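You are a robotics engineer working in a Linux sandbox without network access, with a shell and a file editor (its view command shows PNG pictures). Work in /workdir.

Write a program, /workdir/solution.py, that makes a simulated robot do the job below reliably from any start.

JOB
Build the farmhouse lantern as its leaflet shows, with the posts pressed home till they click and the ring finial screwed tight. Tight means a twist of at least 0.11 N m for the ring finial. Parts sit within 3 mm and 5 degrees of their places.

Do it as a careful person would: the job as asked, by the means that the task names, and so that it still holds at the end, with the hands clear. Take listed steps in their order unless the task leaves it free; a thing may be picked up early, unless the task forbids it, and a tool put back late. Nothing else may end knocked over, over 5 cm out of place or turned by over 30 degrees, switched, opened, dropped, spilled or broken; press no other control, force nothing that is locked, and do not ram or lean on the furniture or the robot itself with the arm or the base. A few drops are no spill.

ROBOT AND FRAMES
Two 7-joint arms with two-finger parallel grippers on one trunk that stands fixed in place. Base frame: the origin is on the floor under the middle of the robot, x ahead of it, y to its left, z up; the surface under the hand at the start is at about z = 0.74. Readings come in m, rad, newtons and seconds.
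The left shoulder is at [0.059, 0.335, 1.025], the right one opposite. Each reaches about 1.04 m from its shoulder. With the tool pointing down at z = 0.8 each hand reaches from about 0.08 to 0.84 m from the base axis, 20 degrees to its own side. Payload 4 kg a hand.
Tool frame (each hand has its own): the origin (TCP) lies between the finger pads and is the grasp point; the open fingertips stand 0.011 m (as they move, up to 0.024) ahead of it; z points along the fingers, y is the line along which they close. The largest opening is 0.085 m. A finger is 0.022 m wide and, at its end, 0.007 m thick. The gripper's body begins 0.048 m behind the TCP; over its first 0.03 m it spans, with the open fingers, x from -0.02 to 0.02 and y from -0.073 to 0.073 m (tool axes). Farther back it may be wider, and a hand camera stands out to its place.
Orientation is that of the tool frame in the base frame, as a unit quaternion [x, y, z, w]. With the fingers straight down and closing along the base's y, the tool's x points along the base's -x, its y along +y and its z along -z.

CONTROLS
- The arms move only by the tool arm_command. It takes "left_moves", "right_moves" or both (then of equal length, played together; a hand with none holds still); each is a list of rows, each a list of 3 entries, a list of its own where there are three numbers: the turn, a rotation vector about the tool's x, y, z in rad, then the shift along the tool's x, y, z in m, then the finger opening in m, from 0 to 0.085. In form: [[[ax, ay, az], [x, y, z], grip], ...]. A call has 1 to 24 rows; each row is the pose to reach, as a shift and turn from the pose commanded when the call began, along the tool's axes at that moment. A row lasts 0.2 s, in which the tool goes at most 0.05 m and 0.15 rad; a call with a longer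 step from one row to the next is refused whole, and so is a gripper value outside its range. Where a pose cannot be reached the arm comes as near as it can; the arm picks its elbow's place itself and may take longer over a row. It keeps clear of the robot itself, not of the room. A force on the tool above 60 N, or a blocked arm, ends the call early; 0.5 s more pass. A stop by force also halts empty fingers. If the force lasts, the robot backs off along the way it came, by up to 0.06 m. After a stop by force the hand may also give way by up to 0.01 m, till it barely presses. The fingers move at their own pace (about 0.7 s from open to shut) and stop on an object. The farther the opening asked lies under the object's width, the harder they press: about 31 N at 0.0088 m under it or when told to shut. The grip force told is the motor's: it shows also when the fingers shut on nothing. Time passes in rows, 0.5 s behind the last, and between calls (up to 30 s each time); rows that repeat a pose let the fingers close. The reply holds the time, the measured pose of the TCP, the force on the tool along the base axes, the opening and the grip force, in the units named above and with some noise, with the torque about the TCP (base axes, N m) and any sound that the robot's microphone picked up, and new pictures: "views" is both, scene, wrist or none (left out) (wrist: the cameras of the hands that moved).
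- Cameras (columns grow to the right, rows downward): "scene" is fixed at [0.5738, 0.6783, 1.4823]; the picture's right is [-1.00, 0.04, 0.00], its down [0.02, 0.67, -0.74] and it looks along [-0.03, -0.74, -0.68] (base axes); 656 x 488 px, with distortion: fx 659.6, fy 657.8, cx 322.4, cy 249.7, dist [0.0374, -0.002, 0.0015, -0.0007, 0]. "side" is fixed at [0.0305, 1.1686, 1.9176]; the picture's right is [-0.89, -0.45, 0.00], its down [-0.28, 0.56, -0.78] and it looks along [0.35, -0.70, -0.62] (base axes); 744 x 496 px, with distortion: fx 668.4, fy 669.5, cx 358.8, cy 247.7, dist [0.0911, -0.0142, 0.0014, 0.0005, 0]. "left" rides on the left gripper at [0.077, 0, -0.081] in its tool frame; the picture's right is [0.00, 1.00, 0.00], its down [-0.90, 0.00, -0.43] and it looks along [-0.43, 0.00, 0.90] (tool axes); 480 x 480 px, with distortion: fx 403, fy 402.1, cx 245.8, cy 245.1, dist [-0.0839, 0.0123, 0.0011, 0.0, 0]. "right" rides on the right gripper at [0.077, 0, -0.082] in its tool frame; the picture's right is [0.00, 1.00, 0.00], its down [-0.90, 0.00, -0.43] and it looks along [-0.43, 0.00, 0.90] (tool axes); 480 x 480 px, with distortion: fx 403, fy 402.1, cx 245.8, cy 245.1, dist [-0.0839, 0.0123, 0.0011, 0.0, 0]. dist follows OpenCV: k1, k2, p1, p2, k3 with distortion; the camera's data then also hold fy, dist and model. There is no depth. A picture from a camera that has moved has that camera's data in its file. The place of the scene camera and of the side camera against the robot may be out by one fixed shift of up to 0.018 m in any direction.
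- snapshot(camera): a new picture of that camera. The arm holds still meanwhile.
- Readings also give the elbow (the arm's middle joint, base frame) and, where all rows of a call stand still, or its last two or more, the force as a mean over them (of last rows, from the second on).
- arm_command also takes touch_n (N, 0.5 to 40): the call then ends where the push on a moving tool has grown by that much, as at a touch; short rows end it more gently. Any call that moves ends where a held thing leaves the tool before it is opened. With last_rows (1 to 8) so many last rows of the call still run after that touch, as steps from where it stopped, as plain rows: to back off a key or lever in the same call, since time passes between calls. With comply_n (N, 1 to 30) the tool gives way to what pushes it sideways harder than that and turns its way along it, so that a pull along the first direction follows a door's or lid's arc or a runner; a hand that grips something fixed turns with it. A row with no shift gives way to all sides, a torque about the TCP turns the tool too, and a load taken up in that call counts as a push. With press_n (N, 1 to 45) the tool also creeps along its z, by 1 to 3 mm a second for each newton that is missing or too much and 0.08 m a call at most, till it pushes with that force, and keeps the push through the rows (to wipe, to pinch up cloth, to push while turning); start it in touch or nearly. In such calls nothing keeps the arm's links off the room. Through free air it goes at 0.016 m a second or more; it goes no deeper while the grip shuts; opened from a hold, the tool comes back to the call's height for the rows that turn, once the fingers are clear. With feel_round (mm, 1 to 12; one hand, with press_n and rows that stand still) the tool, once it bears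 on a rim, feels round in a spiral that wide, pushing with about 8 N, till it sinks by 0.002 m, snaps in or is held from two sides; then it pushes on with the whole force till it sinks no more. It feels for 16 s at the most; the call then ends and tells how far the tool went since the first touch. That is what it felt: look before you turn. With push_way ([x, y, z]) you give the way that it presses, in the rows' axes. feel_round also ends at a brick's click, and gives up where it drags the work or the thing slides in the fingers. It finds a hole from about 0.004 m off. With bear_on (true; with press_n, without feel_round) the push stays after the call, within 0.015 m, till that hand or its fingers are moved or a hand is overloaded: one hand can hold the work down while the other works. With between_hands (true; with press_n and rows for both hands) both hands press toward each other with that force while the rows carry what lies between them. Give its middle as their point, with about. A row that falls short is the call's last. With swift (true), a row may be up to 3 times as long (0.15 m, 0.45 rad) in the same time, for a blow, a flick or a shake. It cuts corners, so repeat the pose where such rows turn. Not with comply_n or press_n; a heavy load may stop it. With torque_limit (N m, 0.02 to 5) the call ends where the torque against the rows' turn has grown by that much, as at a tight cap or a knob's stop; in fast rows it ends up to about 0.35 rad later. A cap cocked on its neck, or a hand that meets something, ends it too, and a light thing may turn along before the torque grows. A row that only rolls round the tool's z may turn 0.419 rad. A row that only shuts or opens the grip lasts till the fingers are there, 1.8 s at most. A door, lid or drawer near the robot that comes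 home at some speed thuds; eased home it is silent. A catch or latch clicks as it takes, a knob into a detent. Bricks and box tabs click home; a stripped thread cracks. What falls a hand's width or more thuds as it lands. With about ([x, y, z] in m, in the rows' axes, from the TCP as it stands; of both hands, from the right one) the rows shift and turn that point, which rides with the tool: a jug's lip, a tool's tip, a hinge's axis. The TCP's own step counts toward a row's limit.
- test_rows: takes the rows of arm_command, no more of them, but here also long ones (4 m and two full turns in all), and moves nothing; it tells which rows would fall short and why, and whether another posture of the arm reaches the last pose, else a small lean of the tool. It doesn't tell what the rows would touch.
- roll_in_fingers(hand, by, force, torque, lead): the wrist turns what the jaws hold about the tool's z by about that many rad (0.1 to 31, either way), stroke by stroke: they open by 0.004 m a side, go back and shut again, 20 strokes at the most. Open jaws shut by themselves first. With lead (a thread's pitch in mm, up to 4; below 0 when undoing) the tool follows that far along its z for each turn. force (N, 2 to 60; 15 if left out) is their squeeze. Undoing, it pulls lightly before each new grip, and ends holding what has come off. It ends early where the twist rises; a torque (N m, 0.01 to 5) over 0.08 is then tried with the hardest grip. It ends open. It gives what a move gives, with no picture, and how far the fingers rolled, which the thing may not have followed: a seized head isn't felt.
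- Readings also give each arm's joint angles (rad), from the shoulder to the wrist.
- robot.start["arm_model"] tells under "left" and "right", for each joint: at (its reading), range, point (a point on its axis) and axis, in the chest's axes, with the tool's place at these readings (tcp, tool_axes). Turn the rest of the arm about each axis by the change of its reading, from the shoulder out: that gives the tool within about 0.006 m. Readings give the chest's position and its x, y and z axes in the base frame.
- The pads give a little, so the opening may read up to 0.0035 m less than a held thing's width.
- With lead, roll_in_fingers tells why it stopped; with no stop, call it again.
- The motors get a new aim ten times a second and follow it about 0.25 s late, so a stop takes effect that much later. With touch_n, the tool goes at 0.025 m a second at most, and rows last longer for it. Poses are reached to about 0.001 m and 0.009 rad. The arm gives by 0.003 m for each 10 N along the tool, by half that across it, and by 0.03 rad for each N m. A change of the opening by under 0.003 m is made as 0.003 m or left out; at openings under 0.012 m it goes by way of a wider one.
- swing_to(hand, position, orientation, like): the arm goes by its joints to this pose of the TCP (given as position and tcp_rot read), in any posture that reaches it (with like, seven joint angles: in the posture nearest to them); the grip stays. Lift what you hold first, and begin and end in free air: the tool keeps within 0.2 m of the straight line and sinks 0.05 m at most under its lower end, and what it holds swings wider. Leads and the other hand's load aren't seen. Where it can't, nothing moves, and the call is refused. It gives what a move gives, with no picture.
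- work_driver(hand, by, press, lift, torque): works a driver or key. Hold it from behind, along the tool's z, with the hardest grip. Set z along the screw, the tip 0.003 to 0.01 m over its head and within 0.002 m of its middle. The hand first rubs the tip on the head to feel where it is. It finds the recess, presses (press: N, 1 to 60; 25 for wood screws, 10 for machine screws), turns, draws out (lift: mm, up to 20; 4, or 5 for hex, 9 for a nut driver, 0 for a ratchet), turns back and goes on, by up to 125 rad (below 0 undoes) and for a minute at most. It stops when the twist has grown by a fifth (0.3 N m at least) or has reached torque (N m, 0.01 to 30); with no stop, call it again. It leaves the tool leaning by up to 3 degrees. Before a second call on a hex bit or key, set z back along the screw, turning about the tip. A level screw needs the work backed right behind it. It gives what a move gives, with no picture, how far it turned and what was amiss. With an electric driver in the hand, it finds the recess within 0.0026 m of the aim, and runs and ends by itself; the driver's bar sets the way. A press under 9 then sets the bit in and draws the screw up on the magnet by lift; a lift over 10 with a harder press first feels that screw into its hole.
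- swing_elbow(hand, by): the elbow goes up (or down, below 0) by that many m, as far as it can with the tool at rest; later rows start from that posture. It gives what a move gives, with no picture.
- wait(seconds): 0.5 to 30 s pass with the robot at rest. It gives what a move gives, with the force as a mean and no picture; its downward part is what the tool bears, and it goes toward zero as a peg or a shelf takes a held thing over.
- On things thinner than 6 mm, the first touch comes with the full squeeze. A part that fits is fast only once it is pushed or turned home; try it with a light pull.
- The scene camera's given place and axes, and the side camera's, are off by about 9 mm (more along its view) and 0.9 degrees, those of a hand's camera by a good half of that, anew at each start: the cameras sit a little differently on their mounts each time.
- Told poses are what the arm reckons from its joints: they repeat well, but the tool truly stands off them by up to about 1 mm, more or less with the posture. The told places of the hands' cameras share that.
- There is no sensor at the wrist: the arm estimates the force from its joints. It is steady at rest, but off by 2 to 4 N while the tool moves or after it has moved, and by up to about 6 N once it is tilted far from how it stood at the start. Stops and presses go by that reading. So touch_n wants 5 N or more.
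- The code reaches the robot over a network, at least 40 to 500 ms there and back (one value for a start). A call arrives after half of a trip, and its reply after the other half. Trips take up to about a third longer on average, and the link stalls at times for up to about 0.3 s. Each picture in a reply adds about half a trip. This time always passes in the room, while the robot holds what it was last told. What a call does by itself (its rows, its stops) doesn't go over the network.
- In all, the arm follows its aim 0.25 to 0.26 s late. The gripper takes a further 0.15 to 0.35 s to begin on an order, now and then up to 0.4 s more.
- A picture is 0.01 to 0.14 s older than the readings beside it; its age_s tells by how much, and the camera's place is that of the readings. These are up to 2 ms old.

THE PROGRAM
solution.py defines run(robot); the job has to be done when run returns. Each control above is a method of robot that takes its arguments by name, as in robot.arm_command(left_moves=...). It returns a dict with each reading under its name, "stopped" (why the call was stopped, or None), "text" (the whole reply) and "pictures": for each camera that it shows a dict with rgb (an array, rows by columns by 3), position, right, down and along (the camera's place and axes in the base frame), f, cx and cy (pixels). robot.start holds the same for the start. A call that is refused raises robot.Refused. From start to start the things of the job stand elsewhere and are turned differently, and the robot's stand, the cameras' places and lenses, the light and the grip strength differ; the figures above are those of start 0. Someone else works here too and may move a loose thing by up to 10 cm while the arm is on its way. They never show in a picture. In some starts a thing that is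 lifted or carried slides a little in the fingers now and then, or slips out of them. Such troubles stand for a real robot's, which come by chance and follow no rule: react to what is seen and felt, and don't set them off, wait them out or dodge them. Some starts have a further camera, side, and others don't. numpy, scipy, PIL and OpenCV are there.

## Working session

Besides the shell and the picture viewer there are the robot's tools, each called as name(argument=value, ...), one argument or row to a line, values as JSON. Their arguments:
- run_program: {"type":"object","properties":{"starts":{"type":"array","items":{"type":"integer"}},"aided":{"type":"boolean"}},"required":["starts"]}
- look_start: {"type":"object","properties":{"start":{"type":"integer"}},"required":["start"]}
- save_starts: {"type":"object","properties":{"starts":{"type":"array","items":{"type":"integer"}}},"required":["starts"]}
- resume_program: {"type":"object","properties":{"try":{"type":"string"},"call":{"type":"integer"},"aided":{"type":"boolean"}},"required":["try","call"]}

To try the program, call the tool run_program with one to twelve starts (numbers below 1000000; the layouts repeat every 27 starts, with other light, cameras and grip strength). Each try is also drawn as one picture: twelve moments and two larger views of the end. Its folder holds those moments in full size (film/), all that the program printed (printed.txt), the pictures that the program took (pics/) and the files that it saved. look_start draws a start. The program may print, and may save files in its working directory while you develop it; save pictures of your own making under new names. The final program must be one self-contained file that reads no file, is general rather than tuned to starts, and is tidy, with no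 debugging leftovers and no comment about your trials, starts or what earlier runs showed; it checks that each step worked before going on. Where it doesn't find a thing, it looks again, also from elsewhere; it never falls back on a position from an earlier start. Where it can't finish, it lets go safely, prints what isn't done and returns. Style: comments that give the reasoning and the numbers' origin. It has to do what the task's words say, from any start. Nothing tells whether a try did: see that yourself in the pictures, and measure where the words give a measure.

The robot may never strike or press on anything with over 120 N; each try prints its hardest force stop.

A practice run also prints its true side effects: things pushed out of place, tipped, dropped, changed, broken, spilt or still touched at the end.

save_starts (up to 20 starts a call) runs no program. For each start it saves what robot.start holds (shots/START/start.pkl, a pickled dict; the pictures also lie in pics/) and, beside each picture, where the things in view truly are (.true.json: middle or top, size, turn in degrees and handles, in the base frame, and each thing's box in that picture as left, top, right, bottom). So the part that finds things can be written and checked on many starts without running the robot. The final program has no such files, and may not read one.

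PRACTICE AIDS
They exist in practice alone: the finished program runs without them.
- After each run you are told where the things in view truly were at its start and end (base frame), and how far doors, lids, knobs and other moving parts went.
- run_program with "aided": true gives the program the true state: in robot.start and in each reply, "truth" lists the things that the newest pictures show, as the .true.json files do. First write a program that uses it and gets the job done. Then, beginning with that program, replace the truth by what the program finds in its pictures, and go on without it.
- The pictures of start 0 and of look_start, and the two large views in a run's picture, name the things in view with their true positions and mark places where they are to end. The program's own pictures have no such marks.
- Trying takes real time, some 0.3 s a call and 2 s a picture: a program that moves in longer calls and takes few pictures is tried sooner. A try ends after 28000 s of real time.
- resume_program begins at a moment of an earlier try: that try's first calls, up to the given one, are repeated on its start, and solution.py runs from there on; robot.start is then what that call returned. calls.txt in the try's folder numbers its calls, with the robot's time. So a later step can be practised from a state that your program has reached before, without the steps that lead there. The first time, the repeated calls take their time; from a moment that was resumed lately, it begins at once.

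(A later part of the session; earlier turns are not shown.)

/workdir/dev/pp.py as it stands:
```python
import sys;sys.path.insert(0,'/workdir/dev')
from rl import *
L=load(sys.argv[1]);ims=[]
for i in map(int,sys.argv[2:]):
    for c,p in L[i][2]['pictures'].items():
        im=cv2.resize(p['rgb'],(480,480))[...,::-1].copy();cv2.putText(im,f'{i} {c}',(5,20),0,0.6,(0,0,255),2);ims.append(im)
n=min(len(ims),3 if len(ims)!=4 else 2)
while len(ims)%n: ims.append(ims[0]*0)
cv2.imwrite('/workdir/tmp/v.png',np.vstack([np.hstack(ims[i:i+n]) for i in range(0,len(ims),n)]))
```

```bash
cd /workdir; python3 dev/rl.py 022_start109 564 572 | cut -c1-260; cat src/d_arm.py
```

```text
564 arm_c r 6 [0. 0. 0.] [0. 0. 0.] {'press_n': 7} 990.3 [0.6567, -0.0186, 1.0284] [0.591, 0.807, 0.024, 0.012] F [-2.6, 0.3, 6.4] M [-0.04, -0.05, -0.11] 0.007 
565 arm_c r 24 [0. 0. 0.] [  0.   0. 120.] {'press_n': 7, 'torque_limit': 0.3} 995.5 [0.6578, -0.0186, 1.0268] [0.898, 0.44, 0.029, -0.006] F [-1.1, -0.4, 1.0] M [0.2, -0.29, 0.19] 0.0066 STOP
566 arm_c r 6 [0. 0. 0.] [0. 0. 0.] {'press_n': 7} 997.3 [0.6573, -0.0187, 1.0268] [0.898, 0.44, 0.03, -0.006] F [0.3, 0.1, 6.8] M [0.16, -0.16, 0.21] 0.0066 
567 arm_c r 1 [0. 0. 0.] [0. 0. 0.]  999.2 [0.6569, -0.0186, 1.0268] [0.898, 0.44, 0.029, -0.008] F [-2.4, 1.0, 0.5] M [-0.01, -0.42, 0.08] 0.0605 
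568 snapshot right
569 snapshot left
570 arm_c r 1 [1.1 0.7 0.8] [-0.7 -0.4 -0.7]  1000.9 [0.659, -0.0183, 1.0212] [0.896, 0.443, 0.027, 0.002] F [-3.6, -0.9, -2.0] M [0.14, -0.49, 0.18] 0.0605 
571 arm_c r 1 [0. 0. 0.] [0. 0. 0.]  1002.6 [0.6589, -0.0179, 1.0225] [0.896, 0.443, 0.03, 0.002] F [-2.8, 0.9, 3.5] M [0.04, -0.3, 0.09] 0.0168 
572 arm_c r 1 [0. 0. 0.] [0. 0. 0.]  1003.8 [0.6589, -0.0181, 1.0204] [0.896, 0.443, 0.03, 0.002] F [-2.9, -1.2, -1.2] M [0.25, -0.5, 0.14] 0.0246 


# ------------------------------------------------------------------------------------------
# The arms
# ------------------------------------------------------------------------------------------

WIDE_OPEN = 0.085


@lru_cache(maxsize=None)
def finger_solids(opening_mm):
    """Both fingers with their links, pads first, in the tool's frame (from side views of a hand)."""
    half, tip = opening_mm / 2, fingertip(opening_mm * MM) / MM
    knuckle, heel = (half + 7.5, tip - 44.5), (half + 25.5, tip - 51)
    crank = np.array([56.9, -65.2]) + np.array([5.2, -24.4]) * opening_mm / 85

    def link(half_x, side, *joints):
        return Solid([(x, side * (y + dy), z + dz) for x in (half_x, -half_x) for y, z in joints
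                      for dy, dz, _ in circle(6, 0, count=6)])

    solids = [Solid(box(11, 3.5, tip - 37.5, tip, 0, side * (half + 3.5))) for side in (1, -1)]
    for side in (1, -1):
        solids += [Solid(box(10.5, 3, tip - 40, tip - 6, 0, side * (half + 10))), link(14, side, knuckle, heel),
                   link(19.5, side, knuckle, (13.2, -77.5)), link(14, side, heel, crank), link(19.5, side, crank, (30, -84))]
    return solids


PALM = [Solid(box(20, 22, -60, -48), box(20, 42, -96, -75)),
        Solid(circle(39, -250, count=12), circle(39, -95, count=12)),
        Solid(box(15, 23, -117, -78, -40)),
        Solid([(x, y, z) for y in (15, -15) for x, z in ((37, -125), (37, -112), (64, -90), (89, -79), (100, -101), (75, -115))]),
        Solid(box(26, 47, -163, -134, 56))]


ROLLING_HAND = [Solid(circle(108, -170, count=16), circle(108, -75, count=16), circle(50, 25, count=16))]


def hand_solids(opening):
    return finger_solids(int(round(opening / MM))) + PALM


def tool_pose(place, yaw, lean):
    """Fingers down, the camera on the side that yaw points to, the fingers tipped that way by lean."""
    return upright(place, yaw) @ turn(X * np.pi) @ turn(Y * lean)


class Arm:
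    """The geometry of one arm: a ball joint at the shoulder, an elbow and a ball joint at the
    wrist. The real one has offsets of some mm, which is near enough to choose postures by."""

    GIRTH = 0.05
    SWIVELS = np.array([0, 25, -20]) * DEG   # the elbow, outward from straight above

    def __init__(self, start, name):
        model = start["arm_model"][name]
        joints = np.array(model["point"] + [model["tcp"]])
        self.side = 1 if name == "left" else -1
        self.shoulder = np.array(start["chest position"]) + [joints[0, 0], joints[0, 1], joints[1, 2]]
        self.upper, self.fore, self.wrist = norm(np.diff(joints[1::2], axis=0))
        # The last 6 mm of the full stretch take the elbow through 15 degrees; it lags there.
        self.reach = self.upper + self.fore - 0.007
        self.limits = np.array(model["range"])[:, 1]
        self.signs = np.array([-1, 1, 1, 1, 1, 1, 1] if name == "left" else [1, 1, -1, 1, -1, 1, -1])
        self.links = [[Solid(circle(self.GIRTH / MM, -40, count=8), circle(self.GIRTH / MM, length / MM + 40, count=8))]
                      for length in (self.upper, self.fore, 0.03)]
        self.refused = []   # postures that the robot wouldn't swing to
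        # Out of the other hand's way, and above all that can stand on the table.
        self.parked = self.postures(tool_pose((0.36, self.side * 0.41, 1.1), self.side * 15 * DEG, 10 * DEG)[None, None])[0][0, 0]

    def forward(self, joints):
        """For rows of joint angles: the places of shoulder, elbow and wrist, and the tool's pose."""
        t = np.atleast_2d(joints) * self.signs
        upper = Rotation.from_euler("ZY", t[:, :2])
        fore = upper * Rotation.from_euler("ZY", t[:, 2:4])
        hand = fore * Rotation.from_euler("ZYZ", t[:, 4:] + [0, 0, np.pi])
        elbow = self.shoulder + upper.apply(Z) * self.upper
        wrist = elbow + fore.apply(Z) * self.fore
        tools = np.tile(np.eye(4), (len(t), 1, 1))
        tools[:, :3, :3], tools[:, :3, 3] = hand.as_matrix(), wrist + hand.apply(Z) * self.wrist
        return np.stack([np.broadcast_to(self.shoulder, elbow.shape), elbow, wrist], 1), tools

    def elbow(self, span, swivel):
        """The elbow's place for a place of the wrist, both counted from the shoulder."""
        stretch, along = np.minimum(norm(span), self.reach)[..., None], unit(span)
        ahead = np.minimum((self.upper ** 2 - self.fore ** 2 + stretch ** 2) / (2 * stretch), self.upper)
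        above = unit(Z - along * along[..., 2:])
        outward = np.cross(above, along) * self.side
        return ahead * along + np.sqrt(self.upper ** 2 - ahead ** 2) * (np.cos(swivel) * above + np.sin(swivel) * outward)

    def backward(self, tools, swivel, flip):
        """Joint angles for tool poses, and how far the wrist is from the shoulder."""
        span = tools[:, :3, 3] - tools[:, :3, 2] * self.wrist - self.shoulder
        elbow = self.elbow(span, swivel)
        back = np.where((elbow[:, :2] * span[:, :2]).sum(1) < 0, -1, 1)
        first = np.c_[heading(elbow * back[:, None]), back * np.arccos(unit(elbow)[:, 2])]
        upper = Rotation.from_euler("ZY", first)
        f = upper.inv().apply(unit(span - elbow))
        second = np.c_[heading(f), np.arccos(np.clip(f[:, 2], -1, 1))]
        M = (upper * Rotation.from_euler("ZY", second)).inv().as_matrix() @ tools[:, :3, :3]
        third = np.c_[heading(M[:, :, 2] * flip), flip * np.arccos(np.clip(M[:, 2, 2], -1, 1)),
                      np.arctan2(-flip * M[:, 2, 1], flip * M[:, 2, 0])]
        return np.c_[first, second, third] * self.signs, norm(span)

    def strain(self, joints, stretch):
        """How awkward postures are. Near a joint's end, at full stretch and where two axes line
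        up, straight moves make the elbow wander off or fall short."""
        q = np.abs(joints)
        cost = ((q[:, 2] / 1.2) ** 2 + (q[:, 4] / 1.8) ** 2 + (q[:, 6] / 2.1) ** 4 + (q[:, 5] / 1.9) ** 8
                + 3 * np.exp(-(q[:, 5] / 0.3) ** 2) + 0.7 * np.exp(-(q[:, 1] / 0.15) ** 2)
                + (np.maximum(stretch - self.reach + 0.04, 0) / 0.028) ** 2
                + sum(1.5 * (np.abs(joints - refused).max(1) < 0.3) for refused in self.refused))
        return np.where((q > self.limits - 0.12).any(1) | (stretch > self.reach + 1e-4), np.inf, cost)

    def postures(self, tools):
        """For rows of tool poses that lie on a short way each: the least awkward joint angles that
        follow the way, and their strain (inf: out of reach)."""
        count, stops = tools.shape[:2]
        ways = [self.backward(tools.reshape(-1, 4, 4), swivel, flip) for swivel in self.SWIVELS for flip in (1, -1)]
        joints = np.array([way[0] for way in ways]).reshape(-1, count, stops, 7)
        costs = np.array([self.strain(*way) for way in ways]).reshape(-1, count, stops).max(2)
        costs = np.where(np.ptp(joints, axis=2).max(2) < 1, costs, np.inf) + np.repeat(np.abs(self.SWIVELS), 2)[:, None]
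        best = costs.argmin(0), np.arange(count)
        return joints[best], costs[best]

    def following(self, tool, joints):
        """The joint angles that a straight move from this posture to a pose nearby ends in, or None."""
        (shoulder, elbow, wrist), = self.forward(joints)[0]
        along = unit(wrist - shoulder)
        above = unit(Z - along * along[2])
        swivel = np.arctan2((elbow - shoulder) @ np.cross(above, along) * self.side, (elbow - shoulder) @ above)
        ways = [self.backward(tool[None], swivel, flip) for flip in (1, -1)]
        q, stretch = min(ways, key=lambda way: norm(way[0][0] - joints))
        return q[0] if np.isfinite(self.strain(q, stretch)[0]) and np.abs(q[0] - joints).max() < 1.2 else None

    def eased(self, tools, pivots, most):
        """Tool poses, leant about points toward the shoulder as far as the arm's reach and the
        wrist's bend ask for."""
        wrists = tools[..., :3, 3] - tools[..., :3, 2] * self.wrist
        span = wrists - self.shoulder
        axis = np.cross(span, wrists - pivots)
        too_far = 1.08 * (norm(span) - self.reach + 0.5 * MM) * norm(span) / np.maximum(norm(axis), 1e-6)
        too_bent = np.arccos((unit(span - self.elbow(span, 0.0)) * tools[..., :3, 2]).sum(-1).clip(-1, 1)) - self.limits[5] + 0.14
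        lean = np.clip(np.maximum(too_far, too_bent), 0, most)
        R = Rotation.from_rotvec((unit(axis) * lean[..., None]).reshape(-1, 3)).as_matrix().reshape(tools.shape[:-2] + (3, 3))
        leant = tools.copy()
        leant[..., :3, 3] -= pivots
        leant[..., :3, :] = R @ leant[..., :3, :]
        leant[..., :3, 3] += pivots
        return leant

    def balls(self, places, tool):
        """Centres of balls that fill the arm from above the shoulder to the hand."""
        stops = np.vstack([places, backed(tool, self.wrist - 0.06)[:3, 3]])
        return np.vstack([np.linspace(a, b, n) for a, b, n in zip(stops, stops[1:], (9, 7, 2))])[2:]

    def limbs(self, joints, tool, opening, padding=0.0):
        """The bodies of the arm and the hand in a posture."""
        stops = np.vstack([self.forward(joints)[0][0], tool[:3, 3]])
        return [Body(hand_solids(opening), tool, padding)] + [
            Body(link, shift(a) @ swing(Z, b - a), padding) for link, a, b in zip(self.links, stops, stops[1:])]


class Robot:
    """The line to the robot: the newest readings, and what the microphone has picked up."""

    def __init__(self, robot):
        self.robot, self.readings, self.clicks = robot, robot.start, 0
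        self.hands = Hand(self, "left"), Hand(self, "right")

    def call(self, control, **arguments):
        try:
            reply = getattr(self.robot, control)(**arguments)
        except self.robot.Refused as refusal:
            raise NoWay(f"{control} was refused: {refusal}") from refusal
        if "left_position" in reply:
            self.readings = reply
        heard = [line for line in reply["text"].splitlines() if line.startswith("heard")]
        self.clicks += any("snap" in line or "click" in line for line in heard)
        return reply


class Hand(Arm):
    """One arm as it stands, with its camera, and the ways to move it."""

    def __init__(self, line, name):
        start = line.readings
        super().__init__(start, name)
        self.line, self.name = line, name
        self.order = WIDE_OPEN
        self.load = None
        self.lens = start["pictures"][name]
        self.told_mount = inv(self.T) @ camera_pose(self.lens)
        self.mount = self.told_mount
        self.note_aim(None)

    def reading(self, what):
        return np.array(self.line.readings[f"{self.name}_{what}"])

    @property
    def T(self):
        return pose(Rotation.from_quat(self.reading("tcp_rot")).as_matrix(), self.reading("position"))

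    @property
    def joints(self):
        return self.reading("joint angles")

    @property
    def opening(self):
        return float(self.reading("opening"))

    @property
    def is_parked(self):
        return apart(self.T, self.forward(self.parked)[1][0])[0] < 20 * MM

    @property
    def other(self):
        return next(hand for hand in self.line.hands if hand is not self)

    def bodies(self, padding=0.0):
        return self.limbs(self.joints, self.T, self.opening, padding)

    def view(self, picture):
        """The camera's axes are told to one more decimal than the tool's, so they give the turn."""
        tool = pose(camera_pose(picture)[:3, :3] @ self.told_mount[:3, :3].T, self.T[:3, 3])
        view = View(picture, [tool, self.mount], [Body(finger_solids(int(round(self.opening / MM))), tool)] + self.other.bodies())
        view.hand = self
        return view

    def aimed(self, target, distance, yaw, lean):
        """The tool pose from which the camera looks straight at a point."""
        T = tool_pose((0, 0, 0), yaw, lean)
        return shift(target - apply(T @ self.mount, distance * Z)) @ T

    def look(self):
        return self.view(self.line.call("snapshot", camera=self.name)["pictures"][self.name])

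    def outcome(self, reply):
        """True if the move ended at the touch or the twist that was asked for; other stops raise."""
        stopped = reply["stopped"] or ""
        if stopped and "asked" not in stopped:
            raise Mishap(stopped)
        if self.load and self.opening < self.load.width - 4.5 * MM:
            raise Mishap(f"the {self.load.kind.name} has slipped out")
        return bool(stopped)

    def play(self, poses, **options):
        """Go through these poses, one a row. True if that ended at a touch or a twist asked for."""
        for first in range(0, len(poses), 24):
            these = poses[first:first + 24]
            steps = [to_six(inv(self.aim) @ T) for T in these]
            rows = [[step[:3].tolist(), step[3:].tolist(), self.order] for step in steps]
            reply = self.line.call("arm_command", **{f"{self.name}_moves": rows}, **options)
            self.note_aim(None if reply["stopped"] or "press_n" in options else these[-1], norm(steps[-1][3:]) > 1 * MM)
            if self.outcome(reply):
                return True
        return False

    def note_aim(self, asked, moved=True):
        """Rows count from the commanded pose, which isn't told. The joints move in steps of 0.1
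        degrees, so each move lands about 0.4 mm off it by chance. Undoing the last such error
        would only add it to the next; the mean over several moves tells the commanded pose."""
        distance, angle = (np.inf, np.inf) if asked is None else apart(asked, self.T)
        if distance > 2 * MM or angle > 0.6 * DEG:
            self.aim, self.landings = self.T, 1
        else:
            self.landings = min(self.landings + moved, 6)
            self.aim = between(asked, self.T, moved / self.landings)

    def glide(self, *stops, step=0.02, turn_step=0.08, **options):
        """Straight lines through these poses, so far and so much round in each row."""
        poses = [self.aim]
        for stop in stops:
            start = poses[-1]
            distance, angle = apart(start, stop)
            count = max(1, int(np.ceil(max(distance / step, angle / turn_step))))
            poses += [between(start, stop, (k + 1) / count) for k in range(count)]
        return self.play(poses[1:], **options)

    @property
    def rolled(self):
        """How far the wrist stands from its middle, turning about the fingers."""
        return self.joints[6] * self.signs[6]

    def roll(self, angle, step, **options):
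        count = int(np.ceil(abs(angle) / step - 1e-6))
        return self.play([self.aim @ turn(Z * angle * (k + 1) / count) for k in range(count)], **options)

    def press(self, force, rows=6):
        """Push straight down. The push stays until the hand is moved."""
        self.play([self.aim] * rows, press_n=force, push_way=(-self.T[2, :3]).tolist())

    def grip(self, opening):
        if abs(opening - self.order) > 1e-4:
            self.order = float(np.clip(opening, 0.0, WIDE_OPEN))
            self.play([self.aim])

    def swing_to(self, T, joints):
        """The robot refuses a swing that comes near itself. Rows along the same path are never
        refused, but may fall short or end in another posture. True if the swing was made."""
        quaternion = Rotation.from_matrix(T[:3, :3]).as_quat()
        try:
            reply = self.line.call("swing_to", hand=self.name, position=T[:3, 3].tolist(), orientation=quaternion.tolist(), like=joints.tolist())
        except NoWay:
            self.refused.append(joints)
            for stop in [*self.forward(np.linspace(self.joints, joints, 13)[1:-1])[1], T]:
                self.glide(stop)
                if apart(self.T, stop)[0] > 10 * MM:
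                    break
            return False
        self.note_aim(None)
        self.outcome(reply)
        return True


def camera_pose(picture):
    u, _, v = np.linalg.svd(np.c_[picture["right"], picture["down"], picture["along"]])
    return pose(u @ v, picture["position"])
```

```bash
cd /workdir; dev/lg 022_start111 505 645 170 | grep -v "roll [0-9] \|viewpoint\|press 7"
```

```text
[506 936s] gauge_free disc True agree 0.80 lantern 0.94 base [ 0.02 -0.03  0.09 -0.18] error [-0.67  0.13  0.    0.1  -0.69  0.93] vs truth [ 0.6 -0.2  0.5] tilt 0.7/0
[506 936s] done: disc
[508 947s] approach right take lean 0 cam 31 at [ 0.58 -0.31  0.77] | leave lean 99 cam -134 at [ 0.6  -0.03  1.02]
[512 960s] refine ring finial edges 0.93 colour [0.86 1.  ] moved [ 0.01  0.27  0.04 -0.44  0.28 -0.12] vs truth [ 0.4 -1.2 -0.4] tilt 98.8/99
[514 962s] refine ring finial edges 0.91 colour [0.88 1.  ] moved [-0.02 -0.07 -0.01  0.19 -0.4   0.03] vs truth [ 0.6 -1.3 -0. ] tilt 98.8/99
[516 965s] refine ring finial edges 0.86 colour [0.84 1.  ] moved [-0.   -0.1  -0.02  0.05  0.08 -0.15] vs truth [ 0.4 -1.4 -0.1] tilt 98.8/99
[518 968s] take width 42.8 in hand [ 0.    0.1   0.    0.41  0.   -0.09]
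[519 972s] swing_to right stopped (right hand): the held thing left the tool  F [0.3, -0.5, 0.8]
[519 972s] ring finial: stopped (right hand): the held thing left the tool; the commanded pose is now the measured one
[530 1005s] follow_lantern True vs truth [ 1.3 -0.7 -0. ] tilt 0.0/0 0.3s
[530 1005s] gauge_free ring finial False agree 0.17 lantern 0.94 base [-0.03 -0.12  0.26  0.64] error [0. 0. 0. 0. 0. 0.] to go 6.10 yaw 91 vs truth [-15.2 288.4 259.2] t
[532 1014s] seek ring finial 1 0.9s vs truth [ 1.2 -0.4 -0.2] tilt 98.8/99
[535 1027s] approach right take lean 0 cam -169 at [ 0.62 -0.31  0.77] | leave lean 99 cam -134 at [ 0.6  -0.03  1.02]
[538 1037s] refine ring finial edges 0.89 colour [0.83 1.  ] moved [ 0.02  0.4   0.05  1.61  0.02 -0.23] vs truth [ 1.1  1.4 -0.2] tilt 98.8/99
[540 1039s] refine ring finial edges 0.88 colour [0.85 1.  ] moved [-0.    0.16  0.02  0.16 -0.08  0.07] vs truth [ 1.   1.6 -0.2] tilt 98.8/99
[542 1042s] refine ring finial edges 0.85 colour [0.85 1.  ] moved [-0.01 -0.05 -0.01  0.1  -0.29  0.01] vs truth [1.  1.6 0.1] tilt 98.8/99
[544 1046s] take width 42.8 in hand [ 0.   -0.15  0.    0.32  0.    0.32]
[548 1057s] gauge_held ring finial agree 0.76 lantern 0.88 slid [-1.58 -0.14  0.43 -0.16  0.65 -0.13] base [ 0.19 -0.57  0.89 -0.13] 2.1s
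[548 1057s] align feet [ 1.06 -1.21 31.93] turn [-0.21  0.86 -0.  ] vs truth [ 0.3 -0.6 -1. ] tilt 0.9/1
[554 1064s] gauge_held ring finial agree 0.78 lantern 0.86 slid [-0.55  0.46 -0.06 -0.01 -0.09 -0.17] base [0.02 0.27 0.05 0.04] 2.1s
[554 1064s] align feet [ 0.26 -0.16  5.8 ] turn [ 0.8  0.1 -0. ] vs truth [ 0.2 -0.6 -1.1] tilt 0.9/0
[557 1070s] sink feet [-0.35  0.66  0.56] turn [ 0.38 -0.1   0.  ]
[561 1074s] gauge_free ring finial True agree 0.88 lantern 0.87 base [0.01 0.2  0.37 0.12] error [0.26 0.05 0.   0.28 0.01 0.65] to go 6.75 yaw -48 vs truth [ 0.9  0.  -0
[566 1091s] approach right take lean 0 cam -48 at [ 0.61 -0.01  1.03] | leave lean 0 cam -48 at [ 0.61 -0.01  1.03]
[573 1118s] roll -180  -> False at -95 z 1027.1 F [0.3 1.2 2.3] M [-0.21 -0.01 -0.02] open 60.4
[575 1118s] gauge_free ring finial True agree 0.85 lantern 0.92 base [-0.15  0.05  0.24 -0.37] error [0.2  0.67 0.   0.11 0.18 0.78] to go 6.88 yaw -48 vs truth [ 1.3  0.
[579 1129s] roll 120 {'press_n': 7, 'torque_limit': 0.3} -> False at 20 z 1026.9 F [-1.  -1.6  7.7] M [-0.38  0.01  0.01] open 6.8
[580 1133s] roll 80 {'press_n': 7, 'torque_limit': 0.3} -> False at 96 z 1026.6 F [-0.2 -1.1  5.3] M [-0.33 -0.04 -0.02] open 6.8
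[584 1141s] roll -180  -> False at -72 z 1021.7 F [-0.5  1.2  0.4] M [-0.35 -0.16  0.04] open 60.0
[586 1141s] gauge_free ring finial True agree 0.47 lantern 0.92 base [-0.21  0.32 -0.6   0.29] error [-0.99 -1.09  0.    1.01 -0.2   1.84] to go 7.94 yaw 116 vs truth [0.
[590 1153s] roll 120 {'press_n': 7, 'torque_limit': 0.3} -> False at 36 z 1027.4 F [-0.5  0.7  8.5] M [-0.24  0.17  0.07] open 6.8
[591 1156s] roll 64 {'press_n': 7, 'torque_limit': 0.3} -> False at 97 z 1027.2 F [-2.8 -2.3  6.4] M [-0.2  -0.11  0.  ] open 6.8
[595 1164s] roll -180  -> False at -72 z 1023.2 F [-0.2  0.1  1.5] M [-0.06 -0.1   0.  ] open 60.4
[597 1164s] gauge_free ring finial True agree 0.59 lantern 0.92 base [-0.1   0.29 -0.54  0.04] error [ 0.25  0.75  0.   -0.4  -0.02  0.46] to go 6.56 yaw -68 vs truth [ 1
[601 1176s] roll 120 {'press_n': 7, 'torque_limit': 0.3} -> False at 39 z 1026.9 F [-2.1 -0.7  6.6] M [-0.24  0.03  0.  ] open 6.8
[602 1179s] roll 61 {'press_n': 7, 'torque_limit': 0.3} -> False at 97 z 1026.8 F [-2.5 -2.1  5.7] M [-0.02 -0.03 -0.07] open 6.8
[606 1188s] roll -180  -> False at -72 z 1022.2 F [-0.7  0.7  0.5] M [-0.21 -0.08  0.01] open 60.0
[608 1188s] gauge_free ring finial True agree 0.75 lantern 0.94 base [ 0.13  0.13 -0.04  0.48] error [-0.05 -0.96  0.    0.23  0.06  0.  ] to go 5.89 yaw 109 vs truth [ 1
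[612 1199s] roll 120 {'press_n': 7, 'torque_limit': 0.3} -> False at 43 z 1026.4 F [-2.6 -1.6  4.9] M [-0.03  0.04  0.06] open 6.8
[613 1202s] roll 57 {'press_n': 7, 'torque_limit': 0.3} -> False at 97 z 1026.3 F [-2.5 -0.7  7.9] M [-0.25  0.01 -0.03] open 6.8
[617 1210s] roll -180  -> False at -72 z 1021.2 F [-1.1  1.2 -1. ] M [-0.21 -0.19 -0.02] open 60.0
[619 1210s] gauge_free ring finial True agree 0.74 lantern 0.92 base [ 0.03 -0.37  1.27 -1.21] error [ 0.02  1.06 -0.   -0.32 -0.1   0.  ] to go 5.40 yaw -72 vs truth [ 0
[622 1220s] arm_command right  ['right hand out of reach, approached as far as the arm can: row 3 (row 3: joint 6, 7 at its end (1 is at the shoulder); short by 0.004 m a
[623 1221s] arm_command right  ['right hand out of reach, approached as far as the arm can: row 1 (row 1: joint 6, 7 at its end (1 is at the shoulder); short by 0.001 m a
[624 1222s] arm_command right  ['right hand out of reach, approached as far as the arm can: row 1 (row 1: joint 6, 7 at its end (1 is at the shoulder); short by 0.002 m a
[625 1224s] ring finial: the finial isn't tight
[626 1224s] arm_command right  ['right hand out of reach, approached as far as the arm can: row 1 (row 1: joint 6, 7 at its end (1 is at the shoulder); short by 0.008 m a
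[630 1233s] arm_command right  ['right hand out of reach, approached as far as the arm can: row 2 (row 2: joint 6, 7 at its end (1 is at the shoulder); short by 0.011 m a
[634 1238s] arm_command right stopped in row 4 (right hand): the held thing left  F [0.2, 0.2, -0.6]
[634 1238s] ring finial: stopped in row 4 (right hand): the held thing left the tool; the commanded pose is now the measured one
[642 1270s] follow_lantern False vs truth [ 0.6  1.  -0.7] tilt 0.0/0 13.6s
[644 1290s] follow_lantern False  20.0s
[644 1290s] ring finial: the lantern is not to be seen
```

```bash
cd /workdir; cat src/h_align.py
```

```text
# ------------------------------------------------------------------------------------------
# Measuring a part against the lantern
# ------------------------------------------------------------------------------------------

class Seat:
    """Where a part belongs: at an offset from the part that carries it."""

    def __init__(self, kind, anchor, offset):
        self.kind, self.anchor, self.offset = kind, anchor, offset

    @property
    def T(self):
        return self.anchor.T @ self.offset

    @property
    def goals(self):
        """The poses at which a hand may leave the part."""
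        return [raised(self.T, self.kind.early)]

    def home(self, T):
        """Of the poses that are right for the part, the one most like this."""
        return self.kind.nearest(self.T, T)

    def error(self, T):
        return inv(self.home(T)) @ T

    def holds(self, T):
        """Whether a part at this pose sits right: within the job's 3 mm and 5 degrees, less what a fit may err."""
        error = self.error(T)
        return norm(error[:2, 3]) < max(2.5 * MM, self.kind.play + 1.5 * MM) and abs(error[2, 3]) < 2.8 * MM and norm(rotvec(error)) < 4.5 * DEG


class Thread(Seat):
    """The start of the stud's thread. It takes the finial at any turn, and leads it down from there."""

    LENGTH, LEAD = 6.1 * MM, 1 * MM

    @property
    def goals(self):
        return [self.T @ turn(Z * yaw * DEG) for yaw in range(0, 180, 15)]

    def home(self, T):
        local = inv(self.T) @ T
        return self.T @ upright(np.clip(local[2, 3], -self.LENGTH, 0) * Z, yaw_of(local))

    def to_go(self, T):
        """How far the finial's foot is above the disc."""
        return self.LENGTH + (inv(self.T) @ T)[2, 3]


SLIP = [1 * DEG, 4 * DEG, 1 * DEG], [3 * MM, 0.6 * MM, 4 * MM]   # the pads leave three ways to slide


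class Gauge:
    """Fits a part and the lantern together to the pictures of both hands. Each camera then
    measures the one against the other, so that errors in its own pose all but cancel, and the
    second camera supplies the depth that the first one lacks. A held part is sought near a
    grip (the tool's pose, and the part's in it); any other at its seat, turned like near."""

    def __init__(self, scene, seat, part, grip=None, near=None):
        self.scene, self.seat, self.part = scene, seat, part
        self.base = Unknown(scene.levelled(scene.base.T), [0.1 * DEG, 0.1 * DEG, 2 * DEG], [3 * MM, 3 * MM, 1.5 * MM])
        self.chains = {scene.base: [self.base]}
        for other in sorted(scene.fitted(POST, FRAME, ROOF, DISC, seat.anchor.kind), key=lambda p: p.T[2, 3]):
            if other is not part:
                play = other.kind.play
                sigmas = [0.1 * DEG, 0.1 * DEG, play / (50 * MM)], [play, play, 0.3 * MM]
                self.chains[other] = self.chains[other.anchor] + [inv(other.anchor.T) @ other.T, Unknown(np.eye(4), *sigmas)]
        self.seat_chain = self.chains[seat.anchor] + [seat.offset]
        self.chains[part] = ([grip[0], Unknown(np.eye(4), *SLIP), grip[1]] if grip else
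                             self.seat_chain + [inv(seat.T) @ seat.home(near), Unknown(np.eye(4), 3 * DEG, 3 * MM)])

    @property
    def grip(self):
        return product(self.chains[self.part][1:])

    def sights(self, views, only=None):
        """The sights of each part. The first view's told pose sets the frame."""
        eyes = [backwards(views[0].chain)] + [backwards(shaken(view, 0.15 * DEG, 1.2 * MM)) for view in views[1:]]
        bodies = {part: Body(part.kind.shape.solids, product(self.chains.get(part, [part.T]))) for part in self.scene.parts}
        return {part: [Sight(view, part.kind.shape, eye + chain, [body for p, body in bodies.items() if p is not part])
                       for view, eye in zip(views, eyes)]
                for part, chain in self.chains.items() if only is None or part in only}

    def doubt(self, views):
        """How well these views would tell the part's feet from where they have to go."""
        shown = self.sights(views, [self.part, self.seat.anchor] + self.scene.fitted(POST, DISC))
        return doubt(sum(shown.values(), []), backwards(self.seat_chain) + self.chains[self.part], self.part.kind.feet)

    def measure(self, views, reach):
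        """Fit, and tell how well the part and the lantern agree with the pictures."""
        shown = self.sights(views)
        fit(sum(shown.values(), []), np.geomspace(reach, 1.5, 7))
        own = shown.pop(self.part)
        self.agreement, self.lantern = agreement(own), agreement(sum(shown.values(), []))
        return self

    def adopt(self):
        """Take the result over into the scene."""
        self.scene.base.local = self.base.T
        for part, chain in self.chains.items():
            T = product(chain[1:])
            if part is self.part:
                part.local = T if part.host else product(chain)
            elif part.host:
                part.local = upright([*T[:2, 3], part.local[2, 3]], yaw_of(T))


def slid_grips(views, part, grip, count):
    """The grips that fit two views best after a slide between the pads, along them and round
    their middle. Long edges look the same after a slide, so a fit alone would stay where it
    started; here all slides are tried, on the slope of the pictures across the part's edges."""
    tool = views[0].chain[0]
    down = unit(-tool[2, :3] * [1, 0, 1])
    turns = np.r_[0:12:1.5, 12:45:3, 45:95:5][:None if part.kind is FINIAL else 14] * DEG
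    turns = np.r_[-turns[:0:-1], turns]
    moves = np.array([along * down + aside * np.cross(Y, down) for along in np.arange(-9, 36, 1.5) for aside in np.arange(-12, 13, 1.5)]) * MM
    scores = np.zeros((len(turns), len(moves)))
    for view in views:
        eye = inv(view.T) @ tool
        slope = np.dstack([cv2.Sobel(np.log(view.image.mean(2) + 25), -1, *way) / 8 for way in ((1, 0), (0, 1))])
        # The steepest slope nearby, in each of 8 directions.
        maps = [grown(np.abs(slope @ level(k * np.pi / 8)[:2]).astype(np.float32), 2) for k in range(8)]
        maps = np.dstack([np.clip(maps[k] - 0.5 * maps[k - 4], 0, 0.03) for k in range(8)])
        for k, angle in enumerate(turns):
            turned = turn(Y * angle) @ grip
            sight = Sight(view, part.kind.shape, [eye @ shift(10 * MM * down) @ turned])
            if len(sight.samples):
                sight.lay_out()
                some = slice(0, None, len(sight.samples) // 100 + 1)
                pixels = view.pixels(apply(eye, apply(turned, sight.samples[some, :3]) + moves[:, None]))
                columns, rows = np.rint(pixels).astype(int).clip(0, view.size - 1).transpose(2, 0, 1)
                found = maps[rows, columns, np.rint(heading(sight.normal[some]) * 8 / np.pi).astype(int) % 8] * view.inside(pixels)
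                scores[k] += found @ sight.vote[some] / (sight.vote[some].sum() + 8)
    grips = []
    for k, m in zip(*np.unravel_index(np.argsort(-scores, axis=None)[:400], scores.shape)):
        T = shift(moves[m]) @ turn(Y * turns[k]) @ grip
        if all(norm(apply(T, part.kind.shape.corners) - apply(other, part.kind.shape.corners)).max() > 5 * MM for other in grips):
            grips.append(T)
    return grips[:count]
```

```bash
cd /workdir; dev/lg 022_start116 575 650 170 | grep -v "roll [0-9] \|viewpoint\|press 7"; python3 dev/rl.py 022_start116 580 590 | cut -c1-230;  dev/lg 022_start116 715 745 170 | grep -v "roll [0-9] \|viewpoint\|press 7"
```

```text
[576 1004s] gauge_free disc True agree 0.76 lantern 0.92 base [0.06 0.26 0.04 0.83] error [-0.43 -0.03 -0.    0.55 -0.28  0.84] vs truth [0.5 0.3 0.9] tilt 0.4/0
[576 1004s] done: disc
[579 1016s] approach right take lean 9 cam -108 at [ 0.59 -0.19  0.77] | leave lean 90 cam -85 at [ 0.65 -0.08  1.02]
[583 1027s] refine ring finial edges 0.88 colour [0.82 0.99] moved [ 0.03 -0.01  0.   -0.39  0.21 -0.14] vs truth [ 1.7  1.5 -0.8] tilt 98.8/99
[585 1032s] refine ring finial edges 0.85 colour [0.84 0.93] moved [-0.01 -0.12 -0.02  0.13 -0.24  0.33] vs truth [ 1.5  1.1 -0.6] tilt 98.8/99
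[587 1035s] refine ring finial edges 0.80 colour [0.79 0.88] moved [-0.01  0.12  0.02  0.08 -0.04 -0.59] vs truth [ 1.5  1.7 -0.5] tilt 98.8/99
[589 1038s] arm_command right stopped in row 1 (right hand)F [-0.7, 0.8, -0.8]
[589 1038s] ring finial: stopped in row 1 (right hand)l passed its limit at 60 N (the readings are from after the stop); the commanded pose is now the measured one
[599 1069s] follow_lantern True vs truth [ 0.7 -0.2 -0.1] tilt 0.0/0 0.4s
[601 1083s] approach right take lean 9 cam -108 at [ 0.59 -0.19  0.77] | leave lean 90 cam 64 at [ 0.65 -0.08  1.02]
[603 1092s] refine ring finial edges 0.52 colour [0.56 0.97] moved [ 0.01 -3.25 -0.5   0.59  0.04 -1.34] vs truth [-3.1 -1.3 -0.3] tilt 98.8/99
[605 1097s] refine ring finial edges 0.88 colour [0.84 0.9 ] moved [ 0.01  3.74  0.58 -5.46  0.86 -2.75] vs truth [ 1.2  0.6 -0.8] tilt 98.8/99
[607 1100s] refine ring finial edges 0.85 colour [0.75 0.84] moved [-0.01  0.18  0.04 -0.27 -0.33 -0.1 ] vs truth [ 1.4  0.6 -0.4] tilt 98.8/99
[610 1109s] take width 42.8 in hand [ 0.   -0.02  0.   -0.25  0.    0.53]
[614 1119s] gauge_held ring finial agree 0.84 lantern 0.91 slid [ 0.12  0.1   0.2   0.16 -0.03 -0.04] base [-0.21  0.27 -0.33 -0.5 ] 2.4s
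[614 1119s] align feet [ 0.56  1.18 32.  ] turn [ 0.11  0.22 -0.  ] vs truth [ 1.2 -0.3 -1.4] tilt 0.2/1
[620 1126s] gauge_held ring finial agree 0.77 lantern 0.88 slid [ 0.12 -0.03  0.15  0.03  0.03 -0.05] base [ 0.02 -0.2   0.1  -0.06] 2.5s
[620 1126s] align feet [-0.49 -0.37  5.51] turn [-0.43  0.04 -0.  ] vs truth [ 1.1  0.3 -1.9] tilt 0.4/1
[623 1133s] sink feet [0.   0.59 0.18] turn [ 0.38 -0.13  0.  ]
[627 1136s] gauge_free ring finial True agree 0.83 lantern 0.90 base [ 0.05  0.87  0.71 -0.06] error [ 0.02 -0.44  0.    0.14  0.03  0.65] to go 6.75 yaw -45 vs truth [ 1
[631 1151s] approach right take lean 0 cam -45 at [ 0.66 -0.06  1.03] | leave lean 0 cam -45 at [ 0.66 -0.06  1.03]
[635 1165s] roll -180  -> False at -109 z 1027.7 F [ 1.6 -1.2 -0.1] M [ 0.13 -0.03  0.05] open 60.7
[637 1165s] gauge_free ring finial True agree 0.82 lantern 0.88 base [-0.07 -0.62 -1.22 -0.14] error [-0.04  0.15 -0.   -0.06  0.02  0.89] to go 6.99 yaw -45 vs truth [ 1
[641 1179s] roll 120 {'press_n': 7, 'torque_limit': 0.3} -> False at 9 z 1026.7 F [-0.2 -0.1  7.8] M [-0.03  0.04  0.03] open 6.7
[642 1183s] roll 91 {'press_n': 7, 'torque_limit': 0.3} -> False at 98 z 1026.5 F [-0.1  1.1  6.6] M [-0.2  -0.03  0.16] open 6.7
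[645 1191s] roll -180  -> False at -78 z 1019.8 F [-0.4  0.  -0.1] M [-0.07 -0.28 -0.01] open 60.0
[647 1191s] gauge_free ring finial True agree 0.81 lantern 0.90 base [-0.11 -0.7   0.01 -0.27] error [ 0.02 -0.12 -0.    0.18  0.01  0.63] to go 6.73 yaw 104 vs truth [ 0
580 arm_c l 1 [0. 0. 0.] [0. 0. 0.]  1018.6 [0.6469, -0.0586, 1.0248] [0.958, -0.258, 0.12, 0.031] F [0.1, 0.8, -0.3] M [-0.14, 0.01, -0.02] 0.0848 
581 swing l     1021.8 [0.706, -0.0018, 1.1318] [0.887, -0.248, 0.385, 0.059] F [-1.4, 1.0, 0.0] M [-0.34, -0.19, -0.16] 0.0848 
582 swing l     1026.8 [0.5467, 0.0294, 1.0717] [0.746, -0.271, 0.573, 0.206] F [-1.7, 0.3, -2.9] M [-0.51, -0.2, 0.0] 0.0848 
583 snapshot right
584 arm_c r 22 [ -0.   -0.7 109.9] [0.1 0.1 0.1] {'touch_n': 8} 1032.1 [0.5878, -0.1933, 0.8141] [-0.583, 0.809, 0.044, 0.061] F [0.1, 0.0, -0.2] M [-0.09, -0.14, 0.06] 0.0624 
585 snapshot right
586 arm_c r 9 [ 0.   0.5 41.6] [-0.  -0.1 -0.2] {'touch_n': 8} 1035.0 [0.5889, -0.1869, 0.7761] [-0.583, 0.809, 0.045, 0.06] F [-1.0, -1.0, 5.3] M [-0.01, -0.12, 0.09] 0.0628 
587 snapshot right
588 arm_c r 1 [-0.3  0.2  2.8] [ 0.1 -0.2 -0.1] {'touch_n': 8} 1036.3 [0.5891, -0.1869, 0.7759] [-0.583, 0.809, 0.045, 0.06] F [-1.6, -2.5, 9.0] M [-0.05, 0.15, 0.11] 0.0631 
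589 arm_c r 1 [0. 0. 0.] [0. 0. 0.]  1038.0 [0.5944, -0.1849, 0.7825] [-0.585, 0.807, 0.043, 0.07] F [-0.7, 0.8, -0.8] M [-0.13, -0.31, -0.02] 0.0 STOP
590 arm_c r 1 [0. 0. 0.] [0. 0. 0.]  1039.3 [0.5938, -0.1853, 0.7821] [-0.585, 0.807, 0.042, 0.07] F [-0.1, -0.5, 0.8] M [0.05, -0.16, -0.1] 0.024 
[715 1331s] roll 193  -> False at 96 z 1023.5 F [ 0.7 -0.7 -1. ] M [ 0.19 -0.32 -0.03] open 12.4
[717 1336s] roll -180  -> False at -80 z 1022.5 F [-0.1  1.5 -0.5] M [-0.12 -0.21  0.14] open 60.4
[719 1336s] gauge_free ring finial True agree 0.86 lantern 0.88 base [-0.01 -0.15  0.47  0.74] error [-0.11 -1.07  0.   -0.06  0.04  0.  ] to go 2.25 yaw -60 vs truth [ 0
[722 1344s] roll 192  -> False at 94 z 1023.9 F [ 0.2 -0.8 -1.9] M [ 0.12 -0.26  0.2 ] open 12.4
[724 1350s] roll -180  -> False at -82 z 1024.1 F [-0.3  0.3 -1.2] M [-0.16 -0.33  0.06] open 60.0
[726 1350s] gauge_free ring finial True agree 0.85 lantern 0.87 base [ 0.01  0.2  -0.25 -0.28] error [ 0.07  1.07 -0.    0.08 -0.08  0.  ] to go 1.81 yaw 121 vs truth [ 0
[729 1359s] roll 195  -> False at 96 z 1021.1 F [0.7 0.3 0. ] M [ 0.01 -0.17  0.04] open 16.8
[731 1364s] roll -180  -> False at -80 z 1021.7 F [ 0.2 -0.1 -1.3] M [ 0.05 -0.12  0.12] open 60.0
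[733 1364s] gauge_free ring finial True agree 0.50 lantern 0.81 base [-1.75  1.53 -1.78  0.7 ] error [ 0.26 -0.11 -0.    0.23  0.16  0.  ] to go 1.08 yaw -58 vs truth [ 0
[736 1369s] press 25 at [ 661.5  -68.2 1020.8] F [ 2.6  0.3 23.4] M [-0.19  0.23  0.14]
[737 1370s] arm_command right stopped in row 3 (right hand): the torque grew by   F [-0.2, 1.7, 1.3]
[737 1370s] roll 120 {'press_n': 25, 'torque_limit': 0.3} -> True at -89 z 1020.8 F [-0.2  1.7  1.3] M [-0.16  0.   -0.08] open 7.2
[741 1374s] gauge_free ring finial True agree 0.86 lantern 0.84 base [ 0.34 -0.09  0.08 -0.49] error [-0.1  -0.59  0.    0.11 -0.08  0.  ] to go 1.07 yaw -65 vs truth [ 0
[743 1378s] ring finial: the fingers didn't shut on the ring
```

```bash
cd /workdir; python3 dev/pp.py 022_start116 583 585 587 605 607
```

```text
(no output)
```

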